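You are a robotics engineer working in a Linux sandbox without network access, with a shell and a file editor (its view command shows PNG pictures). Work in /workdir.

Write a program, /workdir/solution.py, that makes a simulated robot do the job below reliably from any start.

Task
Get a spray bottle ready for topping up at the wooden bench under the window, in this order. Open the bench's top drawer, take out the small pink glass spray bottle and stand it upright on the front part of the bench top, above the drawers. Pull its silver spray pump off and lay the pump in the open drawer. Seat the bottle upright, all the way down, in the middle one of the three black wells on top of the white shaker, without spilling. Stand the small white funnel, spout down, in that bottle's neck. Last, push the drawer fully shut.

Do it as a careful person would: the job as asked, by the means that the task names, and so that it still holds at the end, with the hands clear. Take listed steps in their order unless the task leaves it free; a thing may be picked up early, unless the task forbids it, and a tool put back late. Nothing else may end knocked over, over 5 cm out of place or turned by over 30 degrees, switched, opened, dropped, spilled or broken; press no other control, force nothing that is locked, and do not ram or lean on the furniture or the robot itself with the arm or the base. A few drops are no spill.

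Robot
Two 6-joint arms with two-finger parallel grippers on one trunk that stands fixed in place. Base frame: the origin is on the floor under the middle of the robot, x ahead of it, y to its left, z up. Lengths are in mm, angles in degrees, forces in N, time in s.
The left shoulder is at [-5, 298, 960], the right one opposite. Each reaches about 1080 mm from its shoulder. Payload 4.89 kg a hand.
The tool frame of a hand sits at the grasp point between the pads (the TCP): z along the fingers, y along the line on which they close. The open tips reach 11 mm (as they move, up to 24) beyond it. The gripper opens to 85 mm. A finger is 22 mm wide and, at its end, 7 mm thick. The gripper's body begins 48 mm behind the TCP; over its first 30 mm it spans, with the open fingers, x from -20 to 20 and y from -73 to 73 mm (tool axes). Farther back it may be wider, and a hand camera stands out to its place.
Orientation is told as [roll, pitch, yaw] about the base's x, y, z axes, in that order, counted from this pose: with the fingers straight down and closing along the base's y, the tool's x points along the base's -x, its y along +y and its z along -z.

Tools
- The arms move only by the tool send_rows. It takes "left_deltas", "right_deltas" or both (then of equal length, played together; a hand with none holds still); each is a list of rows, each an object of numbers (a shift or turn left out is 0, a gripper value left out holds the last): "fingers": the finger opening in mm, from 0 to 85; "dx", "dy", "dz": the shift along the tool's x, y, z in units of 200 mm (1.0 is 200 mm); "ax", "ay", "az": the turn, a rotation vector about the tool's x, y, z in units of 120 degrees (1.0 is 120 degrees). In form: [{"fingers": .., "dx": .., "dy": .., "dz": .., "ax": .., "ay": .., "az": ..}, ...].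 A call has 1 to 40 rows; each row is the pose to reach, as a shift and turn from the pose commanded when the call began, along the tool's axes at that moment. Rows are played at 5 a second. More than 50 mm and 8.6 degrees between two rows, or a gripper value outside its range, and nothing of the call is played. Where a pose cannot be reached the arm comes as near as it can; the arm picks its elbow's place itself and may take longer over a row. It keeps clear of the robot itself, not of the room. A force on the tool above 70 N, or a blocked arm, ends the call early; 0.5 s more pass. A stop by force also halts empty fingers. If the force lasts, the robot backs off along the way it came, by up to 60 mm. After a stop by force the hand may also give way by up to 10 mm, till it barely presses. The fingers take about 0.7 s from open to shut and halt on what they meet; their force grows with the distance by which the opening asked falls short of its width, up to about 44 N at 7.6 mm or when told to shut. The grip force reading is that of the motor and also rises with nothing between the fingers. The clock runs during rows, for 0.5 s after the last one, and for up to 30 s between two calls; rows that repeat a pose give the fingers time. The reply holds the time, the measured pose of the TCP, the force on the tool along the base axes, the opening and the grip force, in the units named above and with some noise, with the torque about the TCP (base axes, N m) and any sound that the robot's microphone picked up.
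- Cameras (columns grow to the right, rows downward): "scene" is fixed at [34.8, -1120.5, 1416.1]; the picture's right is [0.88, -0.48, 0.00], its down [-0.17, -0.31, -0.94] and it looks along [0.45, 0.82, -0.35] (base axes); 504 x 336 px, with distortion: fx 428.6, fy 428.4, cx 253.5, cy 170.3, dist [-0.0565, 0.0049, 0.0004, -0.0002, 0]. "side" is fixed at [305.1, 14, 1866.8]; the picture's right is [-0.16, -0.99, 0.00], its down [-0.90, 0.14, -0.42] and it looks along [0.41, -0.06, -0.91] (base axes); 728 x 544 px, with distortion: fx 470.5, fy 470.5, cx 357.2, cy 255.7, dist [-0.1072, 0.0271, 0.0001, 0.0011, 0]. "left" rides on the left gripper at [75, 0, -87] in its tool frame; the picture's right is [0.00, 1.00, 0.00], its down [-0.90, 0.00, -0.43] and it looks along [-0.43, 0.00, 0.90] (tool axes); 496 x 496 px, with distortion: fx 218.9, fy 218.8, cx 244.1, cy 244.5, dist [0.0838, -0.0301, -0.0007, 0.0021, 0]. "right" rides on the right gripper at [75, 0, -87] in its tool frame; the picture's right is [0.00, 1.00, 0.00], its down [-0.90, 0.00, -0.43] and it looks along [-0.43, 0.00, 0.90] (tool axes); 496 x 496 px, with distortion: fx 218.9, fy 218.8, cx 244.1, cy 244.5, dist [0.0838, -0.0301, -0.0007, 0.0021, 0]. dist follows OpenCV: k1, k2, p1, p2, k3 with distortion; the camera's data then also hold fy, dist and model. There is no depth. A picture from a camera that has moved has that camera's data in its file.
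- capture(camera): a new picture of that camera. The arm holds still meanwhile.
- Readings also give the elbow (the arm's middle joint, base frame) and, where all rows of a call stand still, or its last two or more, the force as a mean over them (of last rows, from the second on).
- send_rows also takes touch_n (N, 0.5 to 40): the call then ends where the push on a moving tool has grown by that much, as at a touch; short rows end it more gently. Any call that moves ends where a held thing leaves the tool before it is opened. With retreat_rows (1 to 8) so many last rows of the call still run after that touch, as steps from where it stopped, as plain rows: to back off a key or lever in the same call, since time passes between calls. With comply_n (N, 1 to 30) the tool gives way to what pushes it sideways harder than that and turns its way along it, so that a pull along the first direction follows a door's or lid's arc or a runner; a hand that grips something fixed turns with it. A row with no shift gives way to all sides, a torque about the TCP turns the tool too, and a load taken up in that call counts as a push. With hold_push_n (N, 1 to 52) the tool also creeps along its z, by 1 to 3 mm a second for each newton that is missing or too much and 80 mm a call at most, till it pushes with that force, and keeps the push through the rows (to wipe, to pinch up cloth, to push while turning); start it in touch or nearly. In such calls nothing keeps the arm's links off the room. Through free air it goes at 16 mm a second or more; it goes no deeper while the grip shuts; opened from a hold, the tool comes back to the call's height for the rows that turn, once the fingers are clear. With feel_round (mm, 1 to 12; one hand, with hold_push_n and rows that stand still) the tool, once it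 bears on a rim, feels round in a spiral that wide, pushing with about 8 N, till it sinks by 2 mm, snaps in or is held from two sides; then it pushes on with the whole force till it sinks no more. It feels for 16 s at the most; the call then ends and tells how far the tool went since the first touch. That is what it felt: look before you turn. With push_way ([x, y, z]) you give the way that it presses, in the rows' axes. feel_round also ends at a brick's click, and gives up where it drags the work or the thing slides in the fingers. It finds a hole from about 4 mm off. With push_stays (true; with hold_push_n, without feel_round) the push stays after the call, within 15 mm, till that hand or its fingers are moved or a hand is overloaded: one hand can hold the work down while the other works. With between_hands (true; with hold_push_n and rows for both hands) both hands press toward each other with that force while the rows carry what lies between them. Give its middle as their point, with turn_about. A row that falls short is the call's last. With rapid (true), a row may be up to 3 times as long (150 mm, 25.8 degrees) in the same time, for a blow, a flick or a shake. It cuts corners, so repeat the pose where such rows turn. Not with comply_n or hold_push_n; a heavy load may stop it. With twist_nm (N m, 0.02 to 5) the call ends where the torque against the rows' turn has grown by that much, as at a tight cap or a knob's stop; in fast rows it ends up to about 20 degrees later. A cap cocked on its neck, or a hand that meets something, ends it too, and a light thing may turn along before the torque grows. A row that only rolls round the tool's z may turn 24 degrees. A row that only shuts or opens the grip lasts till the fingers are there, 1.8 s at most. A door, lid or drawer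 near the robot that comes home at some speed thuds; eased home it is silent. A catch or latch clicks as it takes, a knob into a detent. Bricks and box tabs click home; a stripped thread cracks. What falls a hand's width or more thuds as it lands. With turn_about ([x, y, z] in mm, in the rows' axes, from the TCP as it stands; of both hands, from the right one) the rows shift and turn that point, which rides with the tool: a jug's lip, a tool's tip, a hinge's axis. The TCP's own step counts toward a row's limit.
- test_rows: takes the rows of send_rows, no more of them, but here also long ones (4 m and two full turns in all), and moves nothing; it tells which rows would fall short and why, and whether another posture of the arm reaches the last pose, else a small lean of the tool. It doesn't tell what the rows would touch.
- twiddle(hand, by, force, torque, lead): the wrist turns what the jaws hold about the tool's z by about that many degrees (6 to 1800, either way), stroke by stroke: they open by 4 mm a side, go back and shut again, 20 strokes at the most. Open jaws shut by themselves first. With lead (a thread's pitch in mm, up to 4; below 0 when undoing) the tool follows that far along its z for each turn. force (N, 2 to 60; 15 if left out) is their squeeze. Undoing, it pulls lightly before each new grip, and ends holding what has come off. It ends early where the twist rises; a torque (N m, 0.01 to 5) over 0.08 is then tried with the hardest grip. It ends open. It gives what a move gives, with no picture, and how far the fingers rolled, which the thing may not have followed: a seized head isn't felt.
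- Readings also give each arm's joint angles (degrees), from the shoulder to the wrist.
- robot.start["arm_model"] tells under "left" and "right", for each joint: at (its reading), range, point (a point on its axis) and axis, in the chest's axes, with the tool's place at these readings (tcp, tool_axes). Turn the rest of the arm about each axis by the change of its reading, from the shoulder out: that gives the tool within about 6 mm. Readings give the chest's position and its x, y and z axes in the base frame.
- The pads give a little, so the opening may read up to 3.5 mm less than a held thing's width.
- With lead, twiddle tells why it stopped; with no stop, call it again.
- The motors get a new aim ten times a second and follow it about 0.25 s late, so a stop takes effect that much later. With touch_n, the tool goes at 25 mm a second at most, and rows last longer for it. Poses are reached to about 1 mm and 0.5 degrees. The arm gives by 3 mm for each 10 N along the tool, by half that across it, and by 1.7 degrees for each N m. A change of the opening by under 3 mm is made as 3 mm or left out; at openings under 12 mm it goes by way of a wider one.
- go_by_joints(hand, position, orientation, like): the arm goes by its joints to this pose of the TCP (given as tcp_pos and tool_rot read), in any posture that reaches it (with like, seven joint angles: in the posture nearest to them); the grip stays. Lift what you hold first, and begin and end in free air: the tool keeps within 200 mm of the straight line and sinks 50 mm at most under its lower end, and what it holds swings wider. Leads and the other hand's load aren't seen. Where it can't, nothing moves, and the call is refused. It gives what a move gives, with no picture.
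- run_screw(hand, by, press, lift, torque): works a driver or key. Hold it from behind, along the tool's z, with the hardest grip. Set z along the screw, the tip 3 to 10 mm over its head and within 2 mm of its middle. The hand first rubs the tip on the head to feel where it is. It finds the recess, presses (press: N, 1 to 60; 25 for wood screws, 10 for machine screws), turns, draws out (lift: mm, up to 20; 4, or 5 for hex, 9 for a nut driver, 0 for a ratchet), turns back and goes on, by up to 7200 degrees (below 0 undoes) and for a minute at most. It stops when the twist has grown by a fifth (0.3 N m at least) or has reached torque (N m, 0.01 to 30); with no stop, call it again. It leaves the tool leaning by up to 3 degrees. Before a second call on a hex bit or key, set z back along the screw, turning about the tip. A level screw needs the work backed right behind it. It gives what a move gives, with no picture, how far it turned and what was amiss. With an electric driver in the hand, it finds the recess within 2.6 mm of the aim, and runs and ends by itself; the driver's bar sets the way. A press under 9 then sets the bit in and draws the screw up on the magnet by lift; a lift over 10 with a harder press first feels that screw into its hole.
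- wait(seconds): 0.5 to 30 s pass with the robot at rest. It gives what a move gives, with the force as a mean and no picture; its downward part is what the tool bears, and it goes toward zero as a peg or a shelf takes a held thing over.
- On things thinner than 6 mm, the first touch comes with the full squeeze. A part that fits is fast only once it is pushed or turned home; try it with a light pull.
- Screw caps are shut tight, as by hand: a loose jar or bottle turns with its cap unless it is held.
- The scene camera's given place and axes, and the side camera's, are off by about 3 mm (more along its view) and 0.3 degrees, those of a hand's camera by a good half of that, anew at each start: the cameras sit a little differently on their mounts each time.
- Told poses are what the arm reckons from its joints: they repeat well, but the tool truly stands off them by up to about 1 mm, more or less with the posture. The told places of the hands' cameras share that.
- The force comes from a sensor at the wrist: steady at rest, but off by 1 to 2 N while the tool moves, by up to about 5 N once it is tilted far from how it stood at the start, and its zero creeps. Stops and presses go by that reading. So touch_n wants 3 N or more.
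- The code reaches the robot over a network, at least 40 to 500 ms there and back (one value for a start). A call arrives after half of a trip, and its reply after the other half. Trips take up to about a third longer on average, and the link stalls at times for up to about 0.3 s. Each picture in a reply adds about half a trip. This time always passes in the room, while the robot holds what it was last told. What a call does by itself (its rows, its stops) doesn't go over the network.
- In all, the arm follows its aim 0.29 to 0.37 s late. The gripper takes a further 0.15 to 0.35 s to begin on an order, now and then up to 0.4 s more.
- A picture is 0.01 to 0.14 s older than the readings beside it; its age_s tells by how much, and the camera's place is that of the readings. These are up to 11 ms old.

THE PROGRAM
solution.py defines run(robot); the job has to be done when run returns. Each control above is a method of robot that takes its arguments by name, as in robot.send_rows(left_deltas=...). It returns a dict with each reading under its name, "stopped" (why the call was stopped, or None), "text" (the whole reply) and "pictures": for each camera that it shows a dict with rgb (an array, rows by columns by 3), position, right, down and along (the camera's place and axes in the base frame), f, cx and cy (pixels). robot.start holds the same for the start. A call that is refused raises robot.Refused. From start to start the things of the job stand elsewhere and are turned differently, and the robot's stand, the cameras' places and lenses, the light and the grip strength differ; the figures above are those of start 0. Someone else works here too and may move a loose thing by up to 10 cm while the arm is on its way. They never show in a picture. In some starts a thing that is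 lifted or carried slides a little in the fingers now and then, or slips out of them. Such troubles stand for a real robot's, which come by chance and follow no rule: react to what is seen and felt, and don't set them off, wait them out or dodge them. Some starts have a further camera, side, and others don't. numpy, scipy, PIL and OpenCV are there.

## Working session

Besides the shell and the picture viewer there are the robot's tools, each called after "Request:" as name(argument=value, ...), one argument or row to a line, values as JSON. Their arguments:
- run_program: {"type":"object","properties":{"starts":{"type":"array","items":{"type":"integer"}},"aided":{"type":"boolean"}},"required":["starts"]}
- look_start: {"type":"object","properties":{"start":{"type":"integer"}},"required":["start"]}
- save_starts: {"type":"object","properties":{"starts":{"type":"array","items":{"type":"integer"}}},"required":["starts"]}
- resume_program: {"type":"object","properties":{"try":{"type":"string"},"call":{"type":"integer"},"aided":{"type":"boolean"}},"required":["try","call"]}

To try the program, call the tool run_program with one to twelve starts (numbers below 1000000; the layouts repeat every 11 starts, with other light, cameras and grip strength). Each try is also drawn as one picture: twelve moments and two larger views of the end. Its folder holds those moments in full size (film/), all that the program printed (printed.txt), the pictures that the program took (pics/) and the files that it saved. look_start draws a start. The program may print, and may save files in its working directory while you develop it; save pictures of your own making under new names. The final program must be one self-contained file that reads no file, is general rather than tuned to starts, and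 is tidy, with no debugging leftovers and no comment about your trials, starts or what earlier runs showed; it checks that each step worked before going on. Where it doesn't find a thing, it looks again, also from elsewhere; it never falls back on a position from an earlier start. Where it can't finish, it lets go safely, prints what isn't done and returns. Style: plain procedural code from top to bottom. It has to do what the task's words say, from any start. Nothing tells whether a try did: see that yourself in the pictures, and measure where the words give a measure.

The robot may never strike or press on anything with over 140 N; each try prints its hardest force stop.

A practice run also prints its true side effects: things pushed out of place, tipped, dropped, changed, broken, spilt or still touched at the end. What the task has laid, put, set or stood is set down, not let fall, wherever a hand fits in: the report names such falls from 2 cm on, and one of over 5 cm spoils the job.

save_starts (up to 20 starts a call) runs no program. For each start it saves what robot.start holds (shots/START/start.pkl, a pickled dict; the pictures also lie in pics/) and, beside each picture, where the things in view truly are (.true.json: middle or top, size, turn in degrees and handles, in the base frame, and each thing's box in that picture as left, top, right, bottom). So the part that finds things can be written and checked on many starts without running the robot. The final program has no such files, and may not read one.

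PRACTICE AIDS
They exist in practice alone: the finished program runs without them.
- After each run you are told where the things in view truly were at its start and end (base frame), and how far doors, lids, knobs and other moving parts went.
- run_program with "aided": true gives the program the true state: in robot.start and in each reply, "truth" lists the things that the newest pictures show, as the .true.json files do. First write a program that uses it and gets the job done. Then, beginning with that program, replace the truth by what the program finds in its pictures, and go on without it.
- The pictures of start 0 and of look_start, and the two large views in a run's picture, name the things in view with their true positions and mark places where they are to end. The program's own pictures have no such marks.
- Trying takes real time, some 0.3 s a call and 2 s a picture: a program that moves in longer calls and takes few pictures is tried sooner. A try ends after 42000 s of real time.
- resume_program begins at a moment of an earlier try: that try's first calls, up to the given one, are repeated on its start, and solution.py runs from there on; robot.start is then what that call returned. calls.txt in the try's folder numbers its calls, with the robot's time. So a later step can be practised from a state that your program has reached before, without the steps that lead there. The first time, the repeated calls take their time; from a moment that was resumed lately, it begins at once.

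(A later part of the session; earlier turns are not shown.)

```bash
cd /workdir; python3 - <<'E'
import pickle,json,glob
for i in range(20):
    s=pickle.load(open(f'shots/{i}/start.pkl','rb'))
    print('==',i,s['left_tcp_pos'],s['right_tcp_pos'],s['left_tool_rot'],s['chest position'],list(s['pictures']), [ (c,p['rgb'].shape[:2],p['f'],p['position'].round().tolist()) for c,p in s['pictures'].items()])
    seen={}
    for f in glob.glob(f'shots/{i}/pics/*.true.json'):
        for t in json.load(open(f))['things']:
            t.pop('box',None); seen[json.dumps(t)]=1
    for k in sorted(seen): print('   ',k.replace('"',''))
E
```

```text
== 0 [375.3, 98.4, 1232.5] [483.3, -283.9, 1258.9] [0.1, 0.0, 0.0] [-0.1, 0.1, 960.1] ['scene', 'right', 'left', 'side'] [('scene', (336, 504), 428.6, [35.0, -1120.0, 1416.0]), ('right', (496, 496), 218.9, [407.0, -283.0, 1345.0]), ('left', (496, 496), 218.9, [301.0, 98.0, 1321.0]), ('side', (544, 728), 470.5, [305.0, 14.0, 1867.0])]
    {name: bottling bench front, top: [710.0, -70.0, 900.0], size: [600.0, 120.0], yaw: -90.0}
    {name: funnel, centre: [723.0, 230.0, 926.0], size: [57.0, 48.0, 52.0], yaw: -170.0, tilt: 0, foot_top_z: [900.0, 953.0]}
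    {name: shaker middle well, top: [920.0, -110.0, 984.0], size: [44.0, 48.0], yaw: -90.0}
    {name: spray flacon, centre: [690.0, -320.0, 937.0], size: [40.0, 40.0, 74.0], yaw: 180.0, tilt: 0, foot_top_z: [900.0, 974.0]}
    {name: spray pump, centre: [759.0, -373.0, 919.0], size: [24.0, 24.0, 82.0], yaw: -90.0, tilt: 110, foot_top_z: [890.0, 948.0]}
    {name: top closure drawer, centre: [843.0, -200.0, 756.0], handles: [[609.0, -200.0, 798.0]], moves: slides, axis: [-1.0, 0.0, 0.0], now: 0.0, shut_open: [0.0, 354.0]}
== 1 [382.9, 62.3, 1260.3] [476.4, -412.1, 1216.5] [-0.1, -0.1, 0.1] [0.1, 0.0, 959.9] ['scene', 'right', 'left', 'side'] [('scene', (336, 504), 310.3, [290.0, -928.0, 1292.0]), ('right', (496, 496), 218.9, [402.0, -412.0, 1303.0]), ('left', (496, 496), 218.9, [308.0, 62.0, 1348.0]), ('side', (544, 728), 498.0, [630.0, -201.0, 1931.0])]
    {name: bottling bench front, top: [760.0, -120.0, 900.0], size: [600.0, 120.0], yaw: -90.0}
    {name: funnel, centre: [775.0, 22.0, 926.0], size: [57.0, 48.0, 52.0], yaw: 28.0, tilt: 0, foot_top_z: [900.0, 953.0]}
    {name: laser engraver door, centre: [819.0, -641.0, 1039.0], handles: [[777.0, -751.0, 1039.0]], moves: turns, axis: [0.0, 0.0, -1.0], pivot: [812.0, -510.0, 912.0], now: 0.0, shut_open: [0.0, 110.0]}
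    {name: shaker middle well, top: [970.0, -160.0, 984.0], size: [44.0, 48.0], yaw: -90.0}
    {name: spray flacon, centre: [740.0, -370.0, 937.0], size: [40.0, 40.0, 74.0], yaw: -180.0, tilt: 0, foot_top_z: [900.0, 974.0]}
    {name: spray pump, centre: [809.0, -422.0, 919.0], size: [24.0, 24.0, 82.0], yaw: -90.0, tilt: 110, foot_top_z: [890.0, 948.0]}
    {name: top closure drawer, centre: [893.0, -250.0, 756.0], handles: [[659.0, -250.0, 798.0]], moves: slides, axis: [-1.0, 0.0, 0.0], now: 0.0, shut_open: [0.0, 354.0]}
== 2 [377.8, 86.9, 1244.4] [411.0, -380.8, 1276.0] [0.0, 0.0, -0.1] [-0.0, -0.0, 959.8] ['scene', 'right', 'left', 'side'] [('scene', (336, 504), 358.1, [-34.0, -659.0, 1387.0]), ('right', (496, 496), 218.9, [335.0, -382.0, 1363.0]), ('left', (496, 496), 218.9, [303.0, 87.0, 1333.0]), ('side', (544, 728), 634.7, [553.0, -373.0, 1903.0])]
    {name: bottling bench front, top: [710.0, -70.0, 900.0], size: [600.0, 120.0], yaw: -90.0}
    {name: funnel, centre: [711.0, 92.0, 926.0], size: [57.0, 48.0, 52.0], yaw: 52.0, tilt: 0, foot_top_z: [900.0, 953.0]}
    {name: shaker middle well, top: [920.0, -110.0, 984.0], size: [44.0, 48.0], yaw: -90.0}
    {name: spray flacon, centre: [690.0, -320.0, 937.0], size: [40.0, 40.0, 74.0], yaw: -180.0, tilt: 0, foot_top_z: [900.0, 974.0]}
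    {name: top closure drawer, centre: [843.0, -200.0, 756.0], handles: [[609.0, -200.0, 798.0]], moves: slides, axis: [-1.0, 0.0, 0.0], now: 0.0, shut_open: [0.0, 354.0]}
== 3 [471.7, 46.3, 1173.5] [452.6, -330.5, 1224.4] [0.0, 0.1, 0.0] [0.2, -0.1, 959.9] ['scene', 'right', 'left', 'side'] [('scene', (336, 504), 428.7, [-124.0, -1515.0, 1479.0]), ('right', (496, 496), 218.9, [378.0, -330.0, 1311.0]), ('left', (496, 496), 218.9, [397.0, 46.0, 1262.0]), ('side', (544, 728), 459.7, [509.0, -62.0, 1930.0])]
    {name: bottling bench front, top: [710.0, -70.0, 900.0], size: [600.0, 120.0], yaw: -90.0}
    {name: funnel, centre: [672.0, 139.0, 926.0], size: [57.0, 48.0, 52.0], yaw: 144.0, tilt: 0, foot_top_z: [900.0, 953.0]}
    {name: laser engraver door, centre: [769.0, -591.0, 1039.0], handles: [[727.0, -701.0, 1039.0]], moves: turns, axis: [0.0, 0.0, -1.0], pivot: [762.0, -460.0, 912.0], now: 0.0, shut_open: [0.0, 110.0]}
    {name: shaker middle well, top: [920.0, -110.0, 984.0], size: [44.0, 48.0], yaw: -90.0}
    {name: spray flacon, centre: [690.0, -320.0, 937.0], size: [40.0, 40.0, 74.0], yaw: -180.0, tilt: 0, foot_top_z: [900.0, 974.0]}
    {name: spray flacon, centre: [690.0, 350.0, 937.0], size: [40.0, 40.0, 74.0], yaw: -180.0, tilt: 0, foot_top_z: [900.0, 974.0]}
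    {name: spray pump, centre: [759.0, -372.0, 919.0], size: [24.0, 24.0, 82.0], yaw: -90.0, tilt: 110, foot_top_z: [890.0, 948.0]}
    {name: top closure drawer, centre: [843.0, -200.0, 756.0], handles: [[609.0, -200.0, 798.0]], moves: slides, axis: [-1.0, 0.0, 0.0], now: 0.0, shut_open: [0.0, 354.0]}
== 4 [466.4, 86.2, 1203.8] [485.6, -357.8, 1219.6] [0.0, 0.1, 0.0] [-0.2, -0.1, 960.1] ['scene', 'right', 'left', 'side'] [('scene', (336, 504), 340.4, [221.0, -854.0, 1358.0]), ('right', (496, 496), 218.9, [410.0, -358.0, 1306.0]), ('left', (496, 496), 218.9, [392.0, 86.0, 1292.0]), ('side', (544, 728), 570.0, [727.0, -50.0, 1925.0])]
    {name: bottling bench front, top: [760.0, -120.0, 900.0], size: [600.0, 120.0], yaw: -90.0}
    {name: funnel, centre: [739.0, 140.0, 926.0], size: [57.0, 48.0, 52.0], yaw: -98.0, tilt: 0, foot_top_z: [900.0, 953.0]}
    {name: shaker middle well, top: [970.0, -160.0, 984.0], size: [44.0, 48.0], yaw: -90.0}
    {name: spray flacon, centre: [740.0, -370.0, 937.0], size: [40.0, 40.0, 74.0], yaw: -180.0, tilt: 0, foot_top_z: [900.0, 974.0]}
    {name: spray flacon, centre: [740.0, 300.0, 937.0], size: [40.0, 40.0, 74.0], yaw: -180.0, tilt: 0, foot_top_z: [900.0, 974.0]}
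    {name: spray pump, centre: [809.0, -422.0, 919.0], size: [24.0, 24.0, 82.0], yaw: -90.0, tilt: 110, foot_top_z: [890.0, 948.0]}
    {name: top closure drawer, centre: [893.0, -250.0, 756.0], handles: [[659.0, -250.0, 798.0]], moves: slides, axis: [-1.0, 0.0, 0.0], now: 0.0, shut_open: [0.0, 354.0]}
== 5 [463.8, 99.5, 1211.5] [384.5, -277.8, 1293.0] [0.0, 0.0, 0.0] [0.0, -0.2, 959.9] ['scene', 'right', 'left', 'side'] [('scene', (336, 504), 428.7, [175.0, 757.0, 1240.0]), ('right', (496, 496), 218.9, [309.0, -278.0, 1380.0]), ('left', (496, 496), 218.9, [389.0, 100.0, 1300.0]), ('side', (544, 728), 622.4, [782.0, -213.0, 1917.0])]
    {name: bottling bench front, top: [710.0, -20.0, 900.0], size: [600.0, 120.0], yaw: -90.0}
    {name: funnel, centre: [721.0, 247.0, 926.0], size: [57.0, 48.0, 52.0], yaw: 7.0, tilt: 0, foot_top_z: [900.0, 953.0]}
    {name: shaker middle well, top: [920.0, -60.0, 984.0], size: [44.0, 48.0], yaw: -90.0}
    {name: top closure drawer, centre: [843.0, -150.0, 756.0], handles: [[609.0, -150.0, 798.0]], moves: slides, axis: [-1.0, 0.0, 0.0], now: 0.0, shut_open: [0.0, 354.0]}
== 6 [384.9, 47.2, 1275.0] [443.6, -342.3, 1274.8] [0.0, 0.0, 0.0] [0.1, -0.0, 960.1] ['scene', 'right', 'left', 'side'] [('scene', (336, 504), 376.7, [239.0, -936.0, 1208.0]), ('right', (496, 496), 218.9, [370.0, -342.0, 1362.0]), ('left', (496, 496), 218.9, [310.0, 47.0, 1363.0]), ('side', (544, 728), 515.0, [512.0, -212.0, 1942.0])]
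    {name: bottling bench front, top: [710.0, -70.0, 900.0], size: [600.0, 120.0], yaw: -90.0}
    {name: funnel, centre: [674.0, 130.0, 926.0], size: [57.0, 48.0, 52.0], yaw: -44.0, tilt: 0, foot_top_z: [900.0, 953.0]}
    {name: shaker middle well, top: [920.0, -110.0, 984.0], size: [44.0, 48.0], yaw: -90.0}
    {name: spray flacon, centre: [690.0, -320.0, 937.0], size: [40.0, 40.0, 74.0], yaw: -180.0, tilt: 0, foot_top_z: [900.0, 974.0]}
    {name: top closure drawer, centre: [843.0, -200.0, 756.0], handles: [[609.0, -200.0, 798.0]], moves: slides, axis: [-1.0, 0.0, 0.0], now: 0.0, shut_open: [0.0, 354.0]}
== 7 [388.0, -10.5, 1265.5] [424.5, -366.3, 1278.4] [0.0, 0.0, 0.0] [0.0, 0.1, 959.9] ['scene', 'right', 'left', 'side'] [('scene', (336, 504), 426.4, [83.0, 654.0, 1155.0]), ('right', (496, 496), 218.9, [348.0, -366.0, 1365.0]), ('left', (496, 496), 218.9, [313.0, -10.0, 1353.0]), ('side', (544, 728), 593.1, [534.0, 35.0, 1933.0])]
    {name: bottling bench front, top: [660.0, -120.0, 900.0], size: [600.0, 120.0], yaw: -90.0}
    {name: funnel, centre: [622.0, 142.0, 926.0], size: [57.0, 48.0, 52.0], yaw: 54.0, tilt: 0, foot_top_z: [900.0, 953.0]}
    {name: shaker middle well, top: [870.0, -160.0, 984.0], size: [44.0, 48.0], yaw: -90.0}
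    {name: spray flacon, centre: [640.0, -370.0, 937.0], size: [40.0, 40.0, 74.0], yaw: -180.0, tilt: 0, foot_top_z: [900.0, 974.0]}
    {name: top closure drawer, centre: [793.0, -250.0, 756.0], handles: [[559.0, -250.0, 798.0]], moves: slides, axis: [-1.0, 0.0, 0.0], now: 0.0, shut_open: [0.0, 354.0]}
== 8 [382.1, 68.9, 1276.8] [529.9, -366.4, 1210.9] [0.1, 0.1, -0.1] [-0.1, -0.0, 959.9] ['scene', 'right', 'left', 'side'] [('scene', (336, 504), 428.7, [49.0, 689.0, 1257.0]), ('right', (496, 496), 218.9, [456.0, -366.0, 1298.0]), ('left', (496, 496), 218.9, [307.0, 69.0, 1365.0]), ('side', (544, 728), 473.8, [345.0, -245.0, 1903.0])]
    {name: bottling bench front, top: [710.0, -20.0, 900.0], size: [600.0, 120.0], yaw: -90.0}
    {name: funnel, centre: [708.0, 127.0, 926.0], size: [57.0, 48.0, 52.0], yaw: 53.0, tilt: 0, foot_top_z: [900.0, 953.0]}
    {name: laser engraver door, centre: [769.0, -541.0, 1039.0], handles: [[727.0, -651.0, 1039.0]], moves: turns, axis: [0.0, 0.0, -1.0], pivot: [762.0, -410.0, 912.0], now: 0.0, shut_open: [0.0, 110.0]}
    {name: laser engraver start button, centre: [756.0, -715.0, 1050.0], handles: [[753.0, -715.0, 1050.0]], moves: slides, axis: [1.0, 0.0, 0.0], now: -0.0, shut_open: [0.0, 3.0]}
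    {name: shaker middle well, top: [920.0, -60.0, 984.0], size: [44.0, 48.0], yaw: -90.0}
    {name: shaker speed dial, centre: [800.0, -135.0, 938.0], handles: [[794.0, -135.0, 938.0]], moves: turns, axis: [1.0, 0.0, 0.0], pivot: [810.0, -135.0, 938.0], now: 0.0, shut_open: [0.0, 180.0]}
    {name: spray flacon, centre: [690.0, -270.0, 937.0], size: [40.0, 40.0, 74.0], yaw: -180.0, tilt: 0, foot_top_z: [900.0, 974.0]}
    {name: spray pump, centre: [759.0, -322.0, 919.0], size: [24.0, 24.0, 82.0], yaw: -90.0, tilt: 110, foot_top_z: [890.0, 948.0]}
    {name: top closure drawer, centre: [843.0, -150.0, 756.0], handles: [[609.0, -150.0, 798.0]], moves: slides, axis: [-1.0, 0.0, 0.0], now: 0.0, shut_open: [0.0, 354.0]}
== 9 [386.8, 30.8, 1213.0] [556.4, -514.8, 1206.3] [0.0, 0.1, 0.0] [-0.1, -0.1, 960.1] ['scene', 'right', 'left', 'side'] [('scene', (336, 504), 428.7, [308.0, -1324.0, 1415.0]), ('right', (496, 496), 218.9, [481.0, -516.0, 1293.0]), ('left', (496, 496), 218.9, [312.0, 31.0, 1301.0]), ('side', (544, 728), 572.3, [458.0, -438.0, 1877.0])]
    {name: bottling bench front, top: [760.0, -120.0, 900.0], size: [600.0, 120.0], yaw: -90.0}
    {name: funnel, centre: [725.0, 148.0, 926.0], size: [57.0, 48.0, 52.0], yaw: 41.0, tilt: 0, foot_top_z: [900.0, 953.0]}
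    {name: laser engraver door, centre: [819.0, -641.0, 1039.0], handles: [[777.0, -751.0, 1039.0]], moves: turns, axis: [0.0, 0.0, -1.0], pivot: [812.0, -510.0, 912.0], now: 0.0, shut_open: [0.0, 110.0]}
    {name: laser engraver power switch, centre: [806.0, -815.0, 995.0], handles: [[801.0, -815.0, 1003.0]], moves: turns, axis: [0.0, 1.0, 0.0], pivot: [809.0, -815.0, 995.0], now: -10.0, shut_open: [-10.0, 10.0]}
    {name: laser engraver start button, centre: [805.0, -815.0, 1050.0], handles: [[803.0, -815.0, 1050.0]], moves: slides, axis: [1.0, 0.0, 0.0], now: -0.0, shut_open: [0.0, 3.0]}
    {name: shaker middle well, top: [970.0, -160.0, 984.0], size: [44.0, 48.0], yaw: -90.0}
    {name: spray flacon, centre: [740.0, -370.0, 937.0], size: [40.0, 40.0, 74.0], yaw: 180.0, tilt: 0, foot_top_z: [900.0, 974.0]}
    {name: spray pump, centre: [809.0, -423.0, 919.0], size: [24.0, 24.0, 82.0], yaw: -90.0, tilt: 110, foot_top_z: [890.0, 948.0]}
    {name: top closure drawer, centre: [893.0, -250.0, 756.0], handles: [[659.0, -250.0, 798.0]], moves: slides, axis: [-1.0, 0.0, 0.0], now: 0.0, shut_open: [0.0, 354.0]}
== 10 [383.4, 61.4, 1260.4] [413.9, -377.2, 1295.2] [0.0, 0.0, 0.0] [-0.1, 0.1, 959.9] ['scene', 'right', 'left', 'side'] [('scene', (336, 504), 368.6, [309.0, -891.0, 1379.0]), ('right', (496, 496), 218.9, [339.0, -377.0, 1382.0]), ('left', (496, 496), 218.9, [308.0, 61.0, 1348.0]), ('side', (544, 728), 448.3, [401.0, -102.0, 1920.0])]
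    {name: bottling bench front, top: [710.0, -70.0, 900.0], size: [600.0, 120.0], yaw: -90.0}
    {name: funnel, centre: [659.0, 119.0, 926.0], size: [57.0, 48.0, 52.0], yaw: -40.0, tilt: 0, foot_top_z: [900.0, 953.0]}
    {name: shaker middle well, top: [920.0, -110.0, 984.0], size: [44.0, 48.0], yaw: -90.0}
    {name: top closure drawer, centre: [843.0, -200.0, 756.0], handles: [[609.0, -200.0, 798.0]], moves: slides, axis: [-1.0, 0.0, 0.0], now: 0.0, shut_open: [0.0, 354.0]}
== 11 [379.9, 78.0, 1227.5] [469.7, -304.9, 1250.4] [0.0, 0.0, 0.0] [-0.0, -0.0, 959.9] ['scene', 'right', 'left', 'side'] [('scene', (336, 504), 376.3, [-7.0, -644.0, 1352.0]), ('right', (496, 496), 218.9, [394.0, -305.0, 1337.0]), ('left', (496, 496), 218.9, [305.0, 78.0, 1316.0]), ('side', (544, 728), 481.9, [516.0, -7.0, 1921.0])]
    {name: bottling bench front, top: [710.0, -70.0, 900.0], size: [600.0, 120.0], yaw: -90.0}
    {name: funnel, centre: [723.0, 230.0, 926.0], size: [57.0, 48.0, 52.0], yaw: -170.0, tilt: 0, foot_top_z: [900.0, 953.0]}
    {name: shaker middle well, top: [920.0, -110.0, 984.0], size: [44.0, 48.0], yaw: -90.0}
    {name: spray flacon, centre: [690.0, -320.0, 937.0], size: [40.0, 40.0, 74.0], yaw: -180.0, tilt: 0, foot_top_z: [900.0, 974.0]}
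    {name: spray pump, centre: [759.0, -372.0, 919.0], size: [24.0, 24.0, 82.0], yaw: -90.0, tilt: 110, foot_top_z: [890.0, 948.0]}
    {name: top closure drawer, centre: [843.0, -200.0, 756.0], handles: [[609.0, -200.0, 798.0]], moves: slides, axis: [-1.0, 0.0, 0.0], now: 0.0, shut_open: [0.0, 354.0]}
== 12 [387.0, 26.1, 1267.1] [406.7, -386.4, 1244.8] [0.0, 0.0, 0.0] [-0.1, 0.1, 960.0] ['scene', 'right', 'left', 'side'] [('scene', (336, 504), 350.8, [-44.0, -667.0, 1241.0]), ('right', (496, 496), 218.9, [331.0, -386.0, 1332.0]), ('left', (496, 496), 218.9, [312.0, 26.0, 1355.0]), ('side', (544, 728), 467.4, [560.0, -170.0, 1927.0])]
    {name: bottling bench front, top: [760.0, -120.0, 900.0], size: [600.0, 120.0], yaw: -90.0}
    {name: funnel, centre: [775.0, 22.0, 926.0], size: [57.0, 48.0, 52.0], yaw: 28.0, tilt: 0, foot_top_z: [900.0, 953.0]}
    {name: shaker middle well, top: [970.0, -160.0, 984.0], size: [44.0, 48.0], yaw: -90.0}
    {name: top closure drawer, centre: [893.0, -250.0, 756.0], handles: [[659.0, -250.0, 798.0]], moves: slides, axis: [-1.0, 0.0, 0.0], now: 0.0, shut_open: [0.0, 354.0]}
== 13 [466.4, 86.7, 1200.6] [492.0, -343.7, 1217.6] [0.0, 0.0, 0.0] [-0.2, 0.0, 959.9] ['scene', 'right', 'left', 'side'] [('scene', (336, 504), 428.7, [-9.0, -1198.0, 1220.0]), ('right', (496, 496), 218.9, [417.0, -344.0, 1304.0]), ('left', (496, 496), 218.9, [391.0, 87.0, 1288.0]), ('side', (544, 728), 453.3, [502.0, -137.0, 1942.0])]
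    {name: bottling bench front, top: [710.0, -70.0, 900.0], size: [600.0, 120.0], yaw: -90.0}
    {name: funnel, centre: [711.0, 92.0, 926.0], size: [57.0, 48.0, 52.0], yaw: 52.0, tilt: 0, foot_top_z: [900.0, 953.0]}
    {name: laser engraver door, centre: [769.0, -591.0, 1039.0], handles: [[727.0, -701.0, 1039.0]], moves: turns, axis: [0.0, 0.0, -1.0], pivot: [762.0, -460.0, 912.0], now: 0.0, shut_open: [0.0, 110.0]}
    {name: shaker middle well, top: [920.0, -110.0, 984.0], size: [44.0, 48.0], yaw: -90.0}
    {name: shaker speed dial, centre: [800.0, -185.0, 938.0], handles: [[794.0, -185.0, 938.0]], moves: turns, axis: [1.0, 0.0, 0.0], pivot: [810.0, -185.0, 938.0], now: 0.0, shut_open: [0.0, 180.0]}
    {name: spray flacon, centre: [690.0, -320.0, 937.0], size: [40.0, 40.0, 74.0], yaw: 180.0, tilt: 0, foot_top_z: [900.0, 974.0]}
    {name: spray flacon, centre: [690.0, 350.0, 937.0], size: [40.0, 40.0, 74.0], yaw: 180.0, tilt: 0, foot_top_z: [900.0, 974.0]}
    {name: spray pump, centre: [759.0, -373.0, 919.0], size: [24.0, 24.0, 82.0], yaw: -90.0, tilt: 110, foot_top_z: [890.0, 948.0]}
    {name: top closure drawer, centre: [843.0, -200.0, 756.0], handles: [[609.0, -200.0, 798.0]], moves: slides, axis: [-1.0, 0.0, 0.0], now: 0.0, shut_open: [0.0, 354.0]}
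== 14 [472.9, 32.2, 1174.2] [428.9, -360.2, 1264.9] [0.0, 0.0, 0.0] [-0.1, -0.0, 960.1] ['scene', 'right', 'left', 'side'] [('scene', (336, 504), 428.7, [199.0, 700.0, 1229.0]), ('right', (496, 496), 218.9, [353.0, -360.0, 1352.0]), ('left', (496, 496), 218.9, [398.0, 32.0, 1262.0]), ('side', (544, 728), 470.1, [328.0, -252.0, 1874.0])]
    {name: bottling bench front, top: [710.0, -70.0, 900.0], size: [600.0, 120.0], yaw: -90.0}
    {name: funnel, centre: [672.0, 139.0, 926.0], size: [57.0, 48.0, 52.0], yaw: 144.0, tilt: 0, foot_top_z: [900.0, 953.0]}
    {name: shaker middle well, top: [920.0, -110.0, 984.0], size: [44.0, 48.0], yaw: -90.0}
    {name: spray flacon, centre: [690.0, -320.0, 937.0], size: [40.0, 40.0, 74.0], yaw: -180.0, tilt: 0, foot_top_z: [900.0, 974.0]}
    {name: top closure drawer, centre: [843.0, -200.0, 756.0], handles: [[609.0, -200.0, 798.0]], moves: slides, axis: [-1.0, 0.0, 0.0], now: 0.0, shut_open: [0.0, 354.0]}
== 15 [384.5, 53.8, 1257.2] [460.0, -406.8, 1264.3] [0.0, 0.0, -0.1] [0.1, -0.1, 960.1] ['scene', 'right', 'left', 'side'] [('scene', (336, 504), 428.7, [251.0, 950.0, 1489.0]), ('right', (496, 496), 218.9, [384.0, -407.0, 1352.0]), ('left', (496, 496), 218.9, [309.0, 54.0, 1345.0]), ('side', (544, 728), 489.8, [388.0, -360.0, 1854.0])]
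    {name: bottling bench front, top: [760.0, -120.0, 900.0], size: [600.0, 120.0], yaw: -90.0}
    {name: funnel, centre: [739.0, 140.0, 926.0], size: [57.0, 48.0, 52.0], yaw: -98.0, tilt: 0, foot_top_z: [900.0, 953.0]}
    {name: shaker middle well, top: [970.0, -160.0, 984.0], size: [44.0, 48.0], yaw: -90.0}
    {name: spray flacon, centre: [740.0, -370.0, 937.0], size: [40.0, 40.0, 74.0], yaw: 180.0, tilt: 0, foot_top_z: [900.0, 974.0]}
    {name: top closure drawer, centre: [893.0, -250.0, 756.0], handles: [[659.0, -250.0, 798.0]], moves: slides, axis: [-1.0, 0.0, 0.0], now: 0.0, shut_open: [0.0, 354.0]}
== 16 [458.4, 122.2, 1217.6] [524.8, -350.9, 1230.7] [-0.1, 0.0, 0.0] [0.1, 0.2, 960.0] ['scene', 'right', 'left', 'side'] [('scene', (336, 504), 377.5, [147.0, -835.0, 1198.0]), ('right', (496, 496), 218.9, [449.0, -352.0, 1317.0]), ('left', (496, 496), 218.9, [383.0, 122.0, 1306.0]), ('side', (544, 728), 487.6, [428.0, -13.0, 1932.0])]
    {name: bottling bench front, top: [710.0, -20.0, 900.0], size: [600.0, 120.0], yaw: -90.0}
    {name: funnel, centre: [721.0, 247.0, 926.0], size: [57.0, 48.0, 52.0], yaw: 7.0, tilt: 0, foot_top_z: [900.0, 953.0]}
    {name: laser engraver door, centre: [769.0, -541.0, 1039.0], handles: [[727.0, -651.0, 1039.0]], moves: turns, axis: [0.0, 0.0, -1.0], pivot: [762.0, -410.0, 912.0], now: 0.0, shut_open: [0.0, 110.0]}
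    {name: shaker middle well, top: [920.0, -60.0, 984.0], size: [44.0, 48.0], yaw: -90.0}
    {name: spray flacon, centre: [690.0, -270.0, 937.0], size: [40.0, 40.0, 74.0], yaw: -180.0, tilt: 0, foot_top_z: [900.0, 974.0]}
    {name: spray pump, centre: [759.0, -322.0, 919.0], size: [24.0, 24.0, 82.0], yaw: -90.0, tilt: 110, foot_top_z: [890.0, 948.0]}
    {name: top closure drawer, centre: [843.0, -150.0, 756.0], handles: [[609.0, -150.0, 798.0]], moves: slides, axis: [-1.0, 0.0, 0.0], now: 0.0, shut_open: [0.0, 354.0]}
== 17 [380.1, 78.9, 1224.0] [524.1, -344.3, 1207.5] [0.0, 0.1, 0.0] [0.2, -0.1, 960.0] ['scene', 'right', 'left', 'side'] [('scene', (336, 504), 374.5, [195.0, -908.0, 1237.0]), ('right', (496, 496), 218.9, [450.0, -344.0, 1294.0]), ('left', (496, 496), 218.9, [305.0, 79.0, 1312.0]), ('side', (544, 728), 468.3, [330.0, 33.0, 1906.0])]
    {name: bottling bench front, top: [710.0, -70.0, 900.0], size: [600.0, 120.0], yaw: -90.0}
    {name: funnel, centre: [674.0, 130.0, 926.0], size: [57.0, 48.0, 52.0], yaw: -44.0, tilt: 0, foot_top_z: [900.0, 953.0]}
    {name: laser engraver door, centre: [769.0, -591.0, 1039.0], handles: [[727.0, -701.0, 1039.0]], moves: turns, axis: [0.0, 0.0, -1.0], pivot: [762.0, -460.0, 912.0], now: 0.0, shut_open: [0.0, 110.0]}
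    {name: shaker middle well, top: [920.0, -110.0, 984.0], size: [44.0, 48.0], yaw: -90.0}
    {name: shaker speed dial, centre: [800.0, -185.0, 938.0], handles: [[794.0, -185.0, 938.0]], moves: turns, axis: [1.0, 0.0, 0.0], pivot: [810.0, -185.0, 938.0], now: 0.0, shut_open: [0.0, 180.0]}
    {name: spray flacon, centre: [690.0, -320.0, 937.0], size: [40.0, 40.0, 74.0], yaw: -180.0, tilt: 0, foot_top_z: [900.0, 974.0]}
    {name: spray pump, centre: [759.0, -372.0, 919.0], size: [24.0, 24.0, 82.0], yaw: -90.0, tilt: 110, foot_top_z: [890.0, 948.0]}
    {name: top closure drawer, centre: [843.0, -200.0, 756.0], handles: [[609.0, -200.0, 798.0]], moves: slides, axis: [-1.0, 0.0, 0.0], now: 0.0, shut_open: [0.0, 354.0]}
== 18 [473.5, -22.6, 1173.9] [464.3, -406.1, 1271.7] [0.0, 0.0, 0.0] [0.0, 0.1, 960.2] ['scene', 'right', 'left', 'side'] [('scene', (336, 504), 426.4, [194.0, 664.0, 1324.0]), ('right', (496, 496), 218.9, [388.0, -406.0, 1359.0]), ('left', (496, 496), 218.9, [399.0, -22.0, 1262.0]), ('side', (544, 728), 607.9, [575.0, -255.0, 1943.0])]
    {name: bottling bench front, top: [660.0, -120.0, 900.0], size: [600.0, 120.0], yaw: -90.0}
    {name: funnel, centre: [623.0, 142.0, 926.0], size: [57.0, 48.0, 52.0], yaw: 54.0, tilt: 0, foot_top_z: [900.0, 953.0]}
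    {name: laser engraver door, centre: [719.0, -641.0, 1039.0], handles: [[677.0, -751.0, 1039.0]], moves: turns, axis: [0.0, 0.0, -1.0], pivot: [712.0, -510.0, 912.0], now: 0.0, shut_open: [0.0, 110.0]}
    {name: piston filler dose dial, centre: [850.0, 125.0, 985.0], handles: [[844.0, 125.0, 985.0]], moves: turns, axis: [1.0, 0.0, 0.0], pivot: [860.0, 125.0, 985.0], now: 90.0, shut_open: [0.0, 180.0]}
    {name: shaker middle well, top: [870.0, -160.0, 984.0], size: [44.0, 48.0], yaw: -90.0}
    {name: shaker speed dial, centre: [750.0, -235.0, 938.0], handles: [[744.0, -235.0, 938.0]], moves: turns, axis: [1.0, 0.0, 0.0], pivot: [760.0, -235.0, 938.0], now: 0.0, shut_open: [0.0, 180.0]}
    {name: spray flacon, centre: [640.0, -370.0, 937.0], size: [40.0, 40.0, 74.0], yaw: 180.0, tilt: 0, foot_top_z: [900.0, 974.0]}
    {name: spray flacon, centre: [640.0, 300.0, 937.0], size: [40.0, 40.0, 74.0], yaw: 180.0, tilt: 0, foot_top_z: [900.0, 974.0]}
    {name: spray pump, centre: [709.0, -423.0, 919.0], size: [24.0, 24.0, 82.0], yaw: -90.0, tilt: 110, foot_top_z: [890.0, 948.0]}
    {name: top closure drawer, centre: [793.0, -250.0, 756.0], handles: [[559.0, -250.0, 798.0]], moves: slides, axis: [-1.0, 0.0, 0.0], now: 0.0, shut_open: [0.0, 354.0]}
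== 19 [375.2, 96.8, 1289.8] [331.0, -201.8, 1304.0] [0.0, 0.0, -0.2] [-0.1, 0.0, 960.0] ['scene', 'right', 'left', 'side'] [('scene', (336, 504), 428.7, [232.0, 1169.0, 1289.0]), ('right', (496, 496), 218.9, [257.0, -201.0, 1391.0]), ('left', (496, 496), 218.9, [300.0, 97.0, 1378.0]), ('side', (544, 728), 437.1, [275.0, -127.0, 1899.0])]
    {name: bottling bench front, top: [710.0, -20.0, 900.0], size: [600.0, 120.0], yaw: -90.0}
    {name: funnel, centre: [708.0, 127.0, 926.0], size: [57.0, 48.0, 52.0], yaw: 53.0, tilt: 0, foot_top_z: [900.0, 953.0]}
    {name: shaker middle well, top: [920.0, -60.0, 984.0], size: [44.0, 48.0], yaw: -90.0}
    {name: top closure drawer, centre: [843.0, -150.0, 756.0], handles: [[609.0, -150.0, 798.0]], moves: slides, axis: [-1.0, 0.0, 0.0], now: 0.0, shut_open: [0.0, 354.0]}
```

```bash
cd /workdir; mkdir -p dev; python3 - <<'E'
import pickle,cv2,numpy as np
ims=[]
for i in range(6):
    s=pickle.load(open(f'shots/{i}/start.pkl','rb'))
    ims.append(s['pictures']['side']['rgb'][:,:,::-1])
m=np.vstack([np.hstack(ims[0:2]),np.hstack(ims[2:4]),np.hstack(ims[4:6])])
cv2.imwrite('dev/m.png',m)
s=pickle.load(open(f'shots/0/start.pkl','rb'))
cv2.imwrite('dev/m2.png',cv2.resize(s['pictures']['scene']['rgb'][60:336,170:460,::-1],None,fx=4,fy=4,interpolation=cv2.INTER_CUBIC))
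E
```

```text
(no output)
```

View /workdir/dev/m.png

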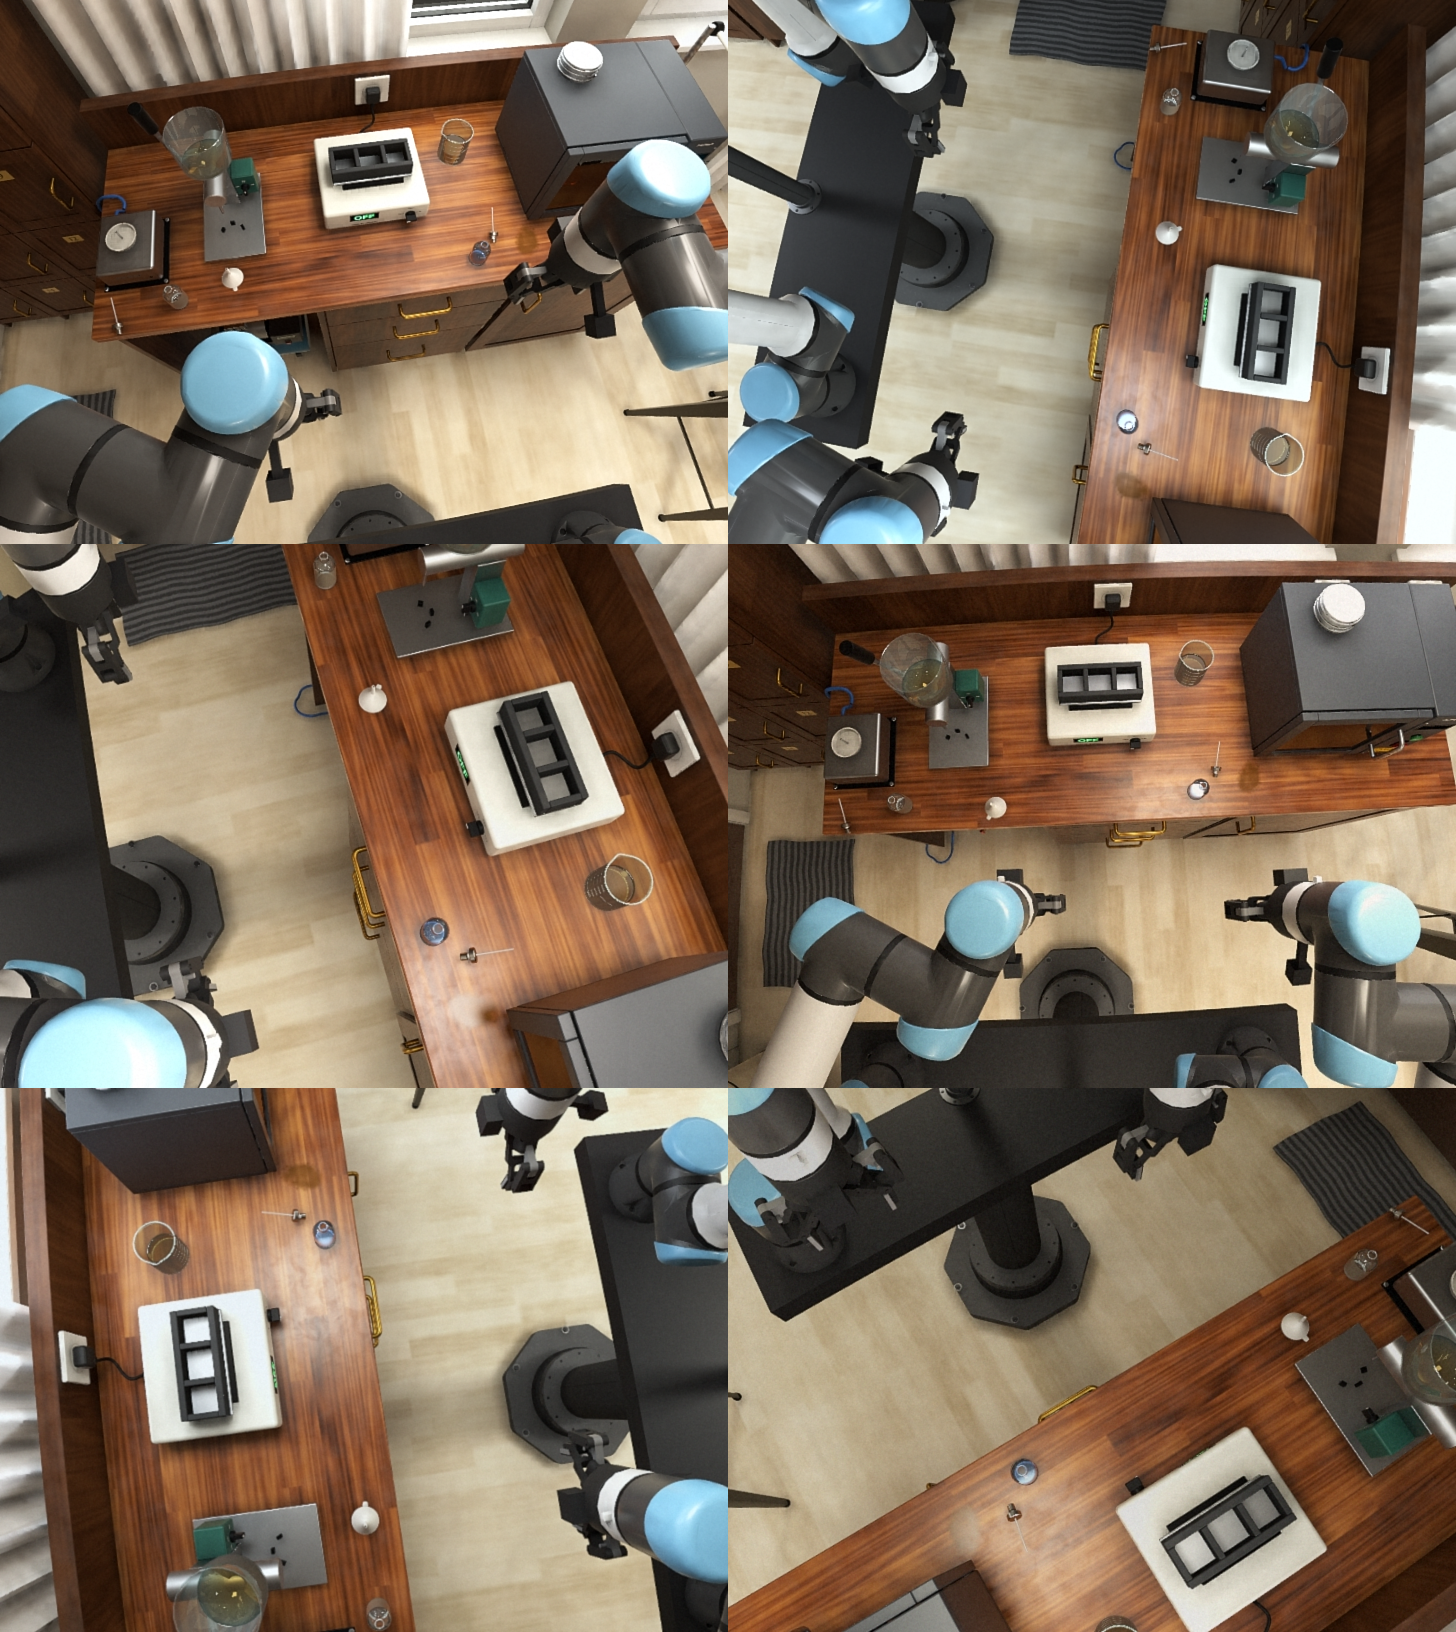

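View /workdir/dev/m2.png

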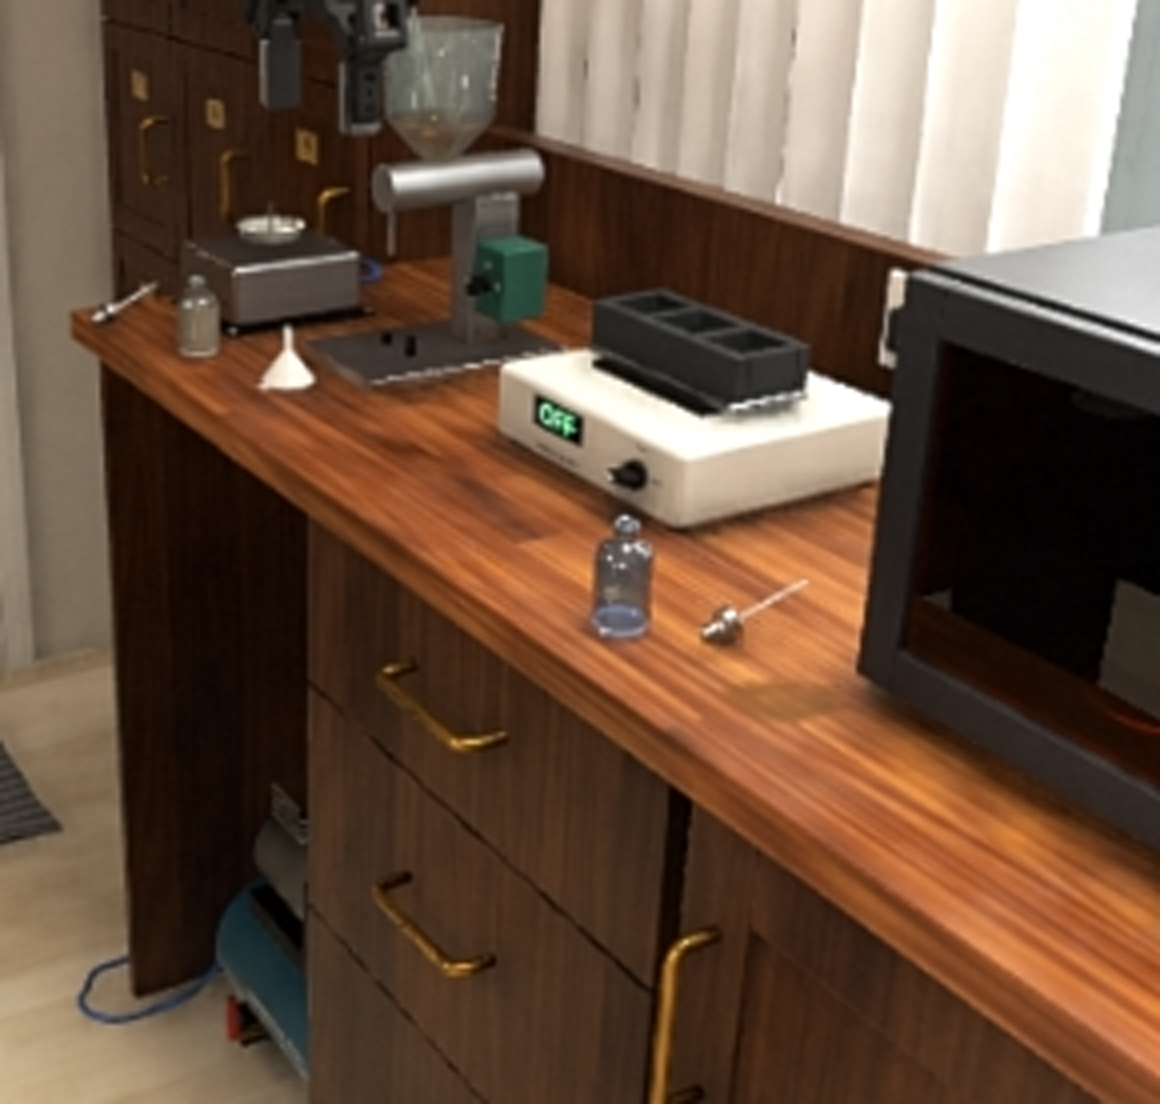

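```bash
cd /workdir; cat > dev/g.py <<'E'
import numpy as np, cv2, pickle, json, glob, os
def load_pic(path):
    j=json.load(open(path.replace('.png','.json')))
    p={k:(np.array(v,float) if isinstance(v,list) else v) for k,v in j.items()}
    p['rgb']=cv2.imread(path)[:,:,::-1].copy()
    return p
def start(i): return pickle.load(open(f'/workdir/shots/{i}/start.pkl','rb'))
def K(p): return np.array([[p['f'],0,p['cx']],[0,p.get('fy',p['f']),p['cy']],[0,0,1.]])
def Rc(p): return np.array([p['right'],p['down'],p['along']],float)
def proj(p,P):
    P=np.asarray(P,float); q=(P.reshape(-1,3)-p['position'])@Rc(p).T
    x=q[:,0]/q[:,2]; y=q[:,1]/q[:,2]; k1,k2,p1,p2,k3=p.get('dist',np.zeros(5)); r2=x*x+y*y
    s=1+k1*r2+k2*r2*r2+k3*r2**3
    u=(x*s+2*p1*x*y+p2*(r2+2*x*x))*p['f']+p['cx']; v=(y*s+p1*(r2+2*y*y)+2*p2*x*y)*p.get('fy',p['f'])+p['cy']
    return np.stack([u,v],-1).reshape(P.shape[:-1]+(2,))
def ray(p,uv):
    uv=np.asarray(uv,float).reshape(-1,1,2)
    n=cv2.undistortPoints(uv,K(p),np.asarray(p.get('dist',np.zeros(5)),float)).reshape(-1,2)
    d=np.c_[n,np.ones(len(n))]@Rc(p); return d/np.linalg.norm(d,axis=1,keepdims=True)
def onplane(p,uv,val,ax=2):
    d=ray(p,uv); t=(val-p['position'][ax])/d[:,ax]; return p['position']+d*t[:,None]
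def tri(obs):
    A=np.zeros((3,3));b=np.zeros(3)
    for p,uv in obs:
        d=ray(p,uv)[0];M=np.eye(3)-np.outer(d,d);A+=M;b+=M@p['position']
    return np.linalg.solve(A,b)
def ortho(p,z,xr,yr,res=1.0):
    xs=np.arange(xr[1],xr[0],-res); ys=np.arange(yr[1],yr[0],-res)
    X,Y=np.meshgrid(xs,ys,indexing='ij'); uv=proj(p,np.dstack([X,Y,np.full_like(X,z)])).astype(np.float32)
    return cv2.remap(p['rgb'],uv[...,0],uv[...,1],cv2.INTER_CUBIC)
def save(path,rgb): cv2.imwrite(path,np.ascontiguousarray(rgb[:,:,::-1]))
E
cd dev; python3 - <<'E'
from g import *
s=start(5); p=s['pictures']['side']
print('table',onplane(p,[[45,232],[300,110],[5,165]],790).round())
s=start(4); p=s['pictures']['side']
print('table',onplane(p,[[575,52],[650,400]],790).round())
s=start(1); p=s['pictures']['side']
print('table',onplane(p,[[141,445],[190,160]],790).round())
s=start(3);p=s['pictures']['side']
o=ortho(p,900,(500,1200),(-700,560),1.0)
for x in range(500,1200,100): cv2.line(o,(0,1200-x),(15,1200-x),(255,255,0)); cv2.putText(o,str(x),(17,1200-x+4),0,0.4,(255,255,0))
for y in range(-700,560,100): cv2.line(o,(560-y,0),(560-y,15),(255,255,0)); cv2.putText(o,str(y),(560-y-12,28),0,0.4,(255,255,0))
save('m.png',o)
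E
```

```text
table [[ 174. -553.  790.]
 [ 214.   -0.  790.]
 [  -3. -569.  790.]]
table [[ 181. -552.  790.]
 [ 167.  191.  790.]]
table [[ 184. -544.  790.]
 [ 169.  130.  790.]]
```

View /workdir/dev/m.png

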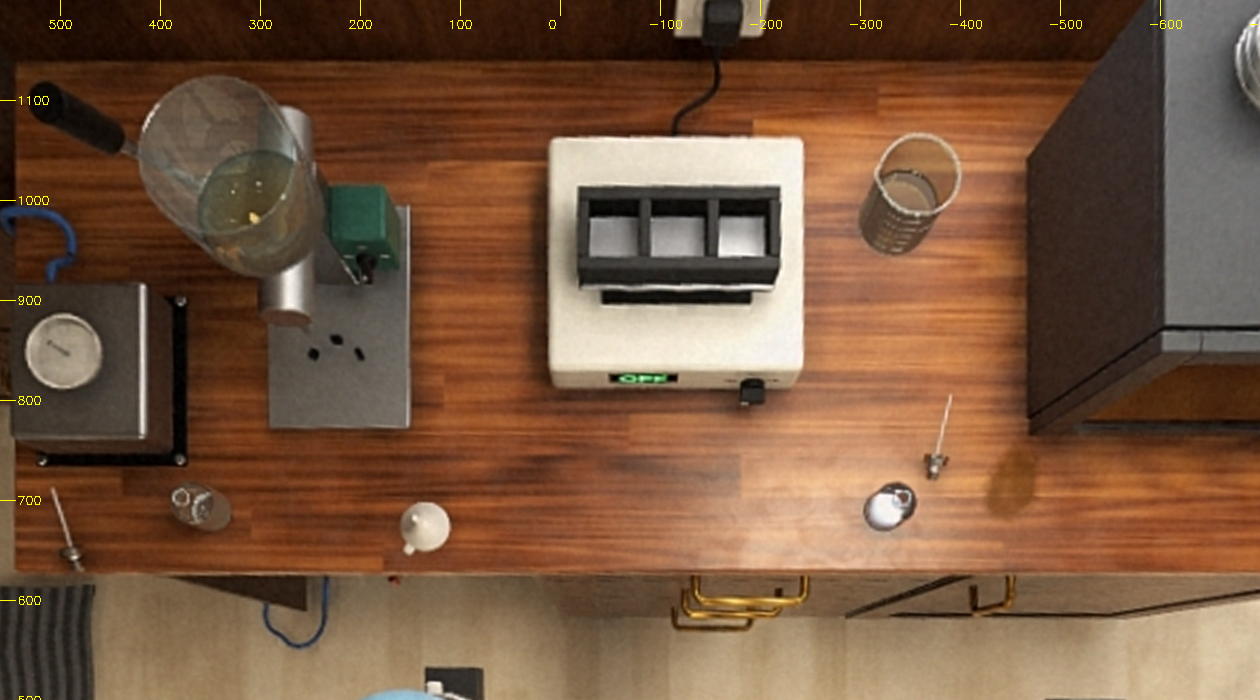

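```bash
cd /workdir; cat > dev/lib0.py <<'E'
import numpy as np, cv2, json
from scipy.spatial.transform import Rotation as Rot
R0=np.diag([-1.,1,-1])
S={}
def unit(v): v=np.asarray(v,float); return v/np.linalg.norm(v)
def frame(z,x):
    z=unit(z); x=np.asarray(x,float); x=unit(x-z*(x@z)); return np.column_stack([x,np.cross(z,x),z])
def note(r):
    S['r']=r; return r
def pose(h):
    r=S['r']; return np.array(r[h+'_tcp_pos']), Rot.from_euler('xyz',r[h+'_tool_rot'],degrees=True).as_matrix()@R0
def rpy(R): return Rot.from_matrix(R@R0).as_euler('xyz',degrees=True).tolist()
def rows_to(h,path,fingers=None,step=35,turn=7):
    p0,Q0=pose(h); p,Q=p0,Q0; rows=[]
    for (p1,Q1) in path:
        p1=p if p1 is None else np.asarray(p1,float); Q1=Q if Q1 is None else Q1
        w=Rot.from_matrix(Q.T@Q1).as_rotvec()
        n=int(max(1,np.ceil(np.linalg.norm(p1-p)/step),np.ceil(np.degrees(np.linalg.norm(w))/turn)))
        for i in range(1,n+1):
            pi=p+(p1-p)*i/n; Qi=Q@Rot.from_rotvec(w*i/n).as_matrix()
            d=Q0.T@(pi-p0)/200; a=Rot.from_matrix(Q0.T@Qi).as_rotvec(degrees=True)/120
            row=dict(dx=d[0],dy=d[1],dz=d[2],ax=a[0],ay=a[1],az=a[2]); row={k:float(v) for k,v in row.items()}
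            if fingers is not None: row['fingers']=float(fingers)
            rows.append(row)
        p,Q=p1,Q1
    return rows
def show(tag,h):
    r=S['r']; print(tag,h,'t',r['t'],r[h+'_tcp_pos'],r[h+'_tool_rot'],'F',r[h+'_wrist_force'],'w',r[h+'_gripper_width'],r[h+'_gripper_force'],'q',r[h+'_joint angles'],'stop',r['stopped'])
def move(robot,h,p=None,Q=None,fingers=None,step=35,turn=7,**kw):
    for _ in range(6):
        rows=rows_to(h,[(p,Q)],fingers,step,turn)
        r=note(robot.send_rows(**{h+'_deltas':rows[:39]+rows[:39][-1:]},**kw))
        if len(rows)<=39 or r['stopped']: break
    show('move',h); return r
def grip(robot,h,w):
    r=note(robot.send_rows(**{h+'_deltas':[{'fingers':w}]*3})); show('grip',h); return r
def truth(r,name): return [t for t in r.get('truth',[]) if t['name']==name]
def look(robot,c):
    r=robot.capture(camera=c); 
    if 't' in r and 'left_tcp_pos' in r: note(r)
    return r
E
cat dev/lib0.py > solution.py; cat >> solution.py <<'E'
def run(robot):
    note(robot.start)
    d=truth(robot.start,'top closure drawer')[0]; H=np.array(d['handles'][0])
    a=np.radians(35); z=np.array([np.cos(a),0,-np.sin(a)])
    r=move(robot,'right',[400,-500,1250]); print(r['text']); print(list(r.keys()), list(r['pictures']))
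    Q=frame(z,[0,1,0])
    print(robot.test_rows(left_deltas=rows_to('left',[(H-z*80,Q),(H-z*10,Q),(H-z*10-[350,0,0],Q)],step=50,turn=8)[:40])['text'])
    move(robot,'left',H-z*80,Q,fingers=30)
    look(robot,'left')
    move(robot,'left',H-z*8,Q,step=15)
    look(robot,'left');look(robot,'scene')
    grip(robot,'left',0)
    for k in range(3):
        r=move(robot,'left',pose('left')[0]-[100,0,0],None,step=15,comply_n=10); print(r['text'])
    grip(robot,'left',30)
    move(robot,'left',pose('left')[0]-z*60)
    move(robot,'left',[350,150,1100],frame([0,0,-1],[-1,0,0]))
    move(robot,'right',[420,H[1],1000],frame([0,0,-1],[-1,0,0]))
    for c in ['right','side','scene']:
        r=look(robot,c); print(c,json.dumps(r['truth']))
E
```

```text
(no output)
```

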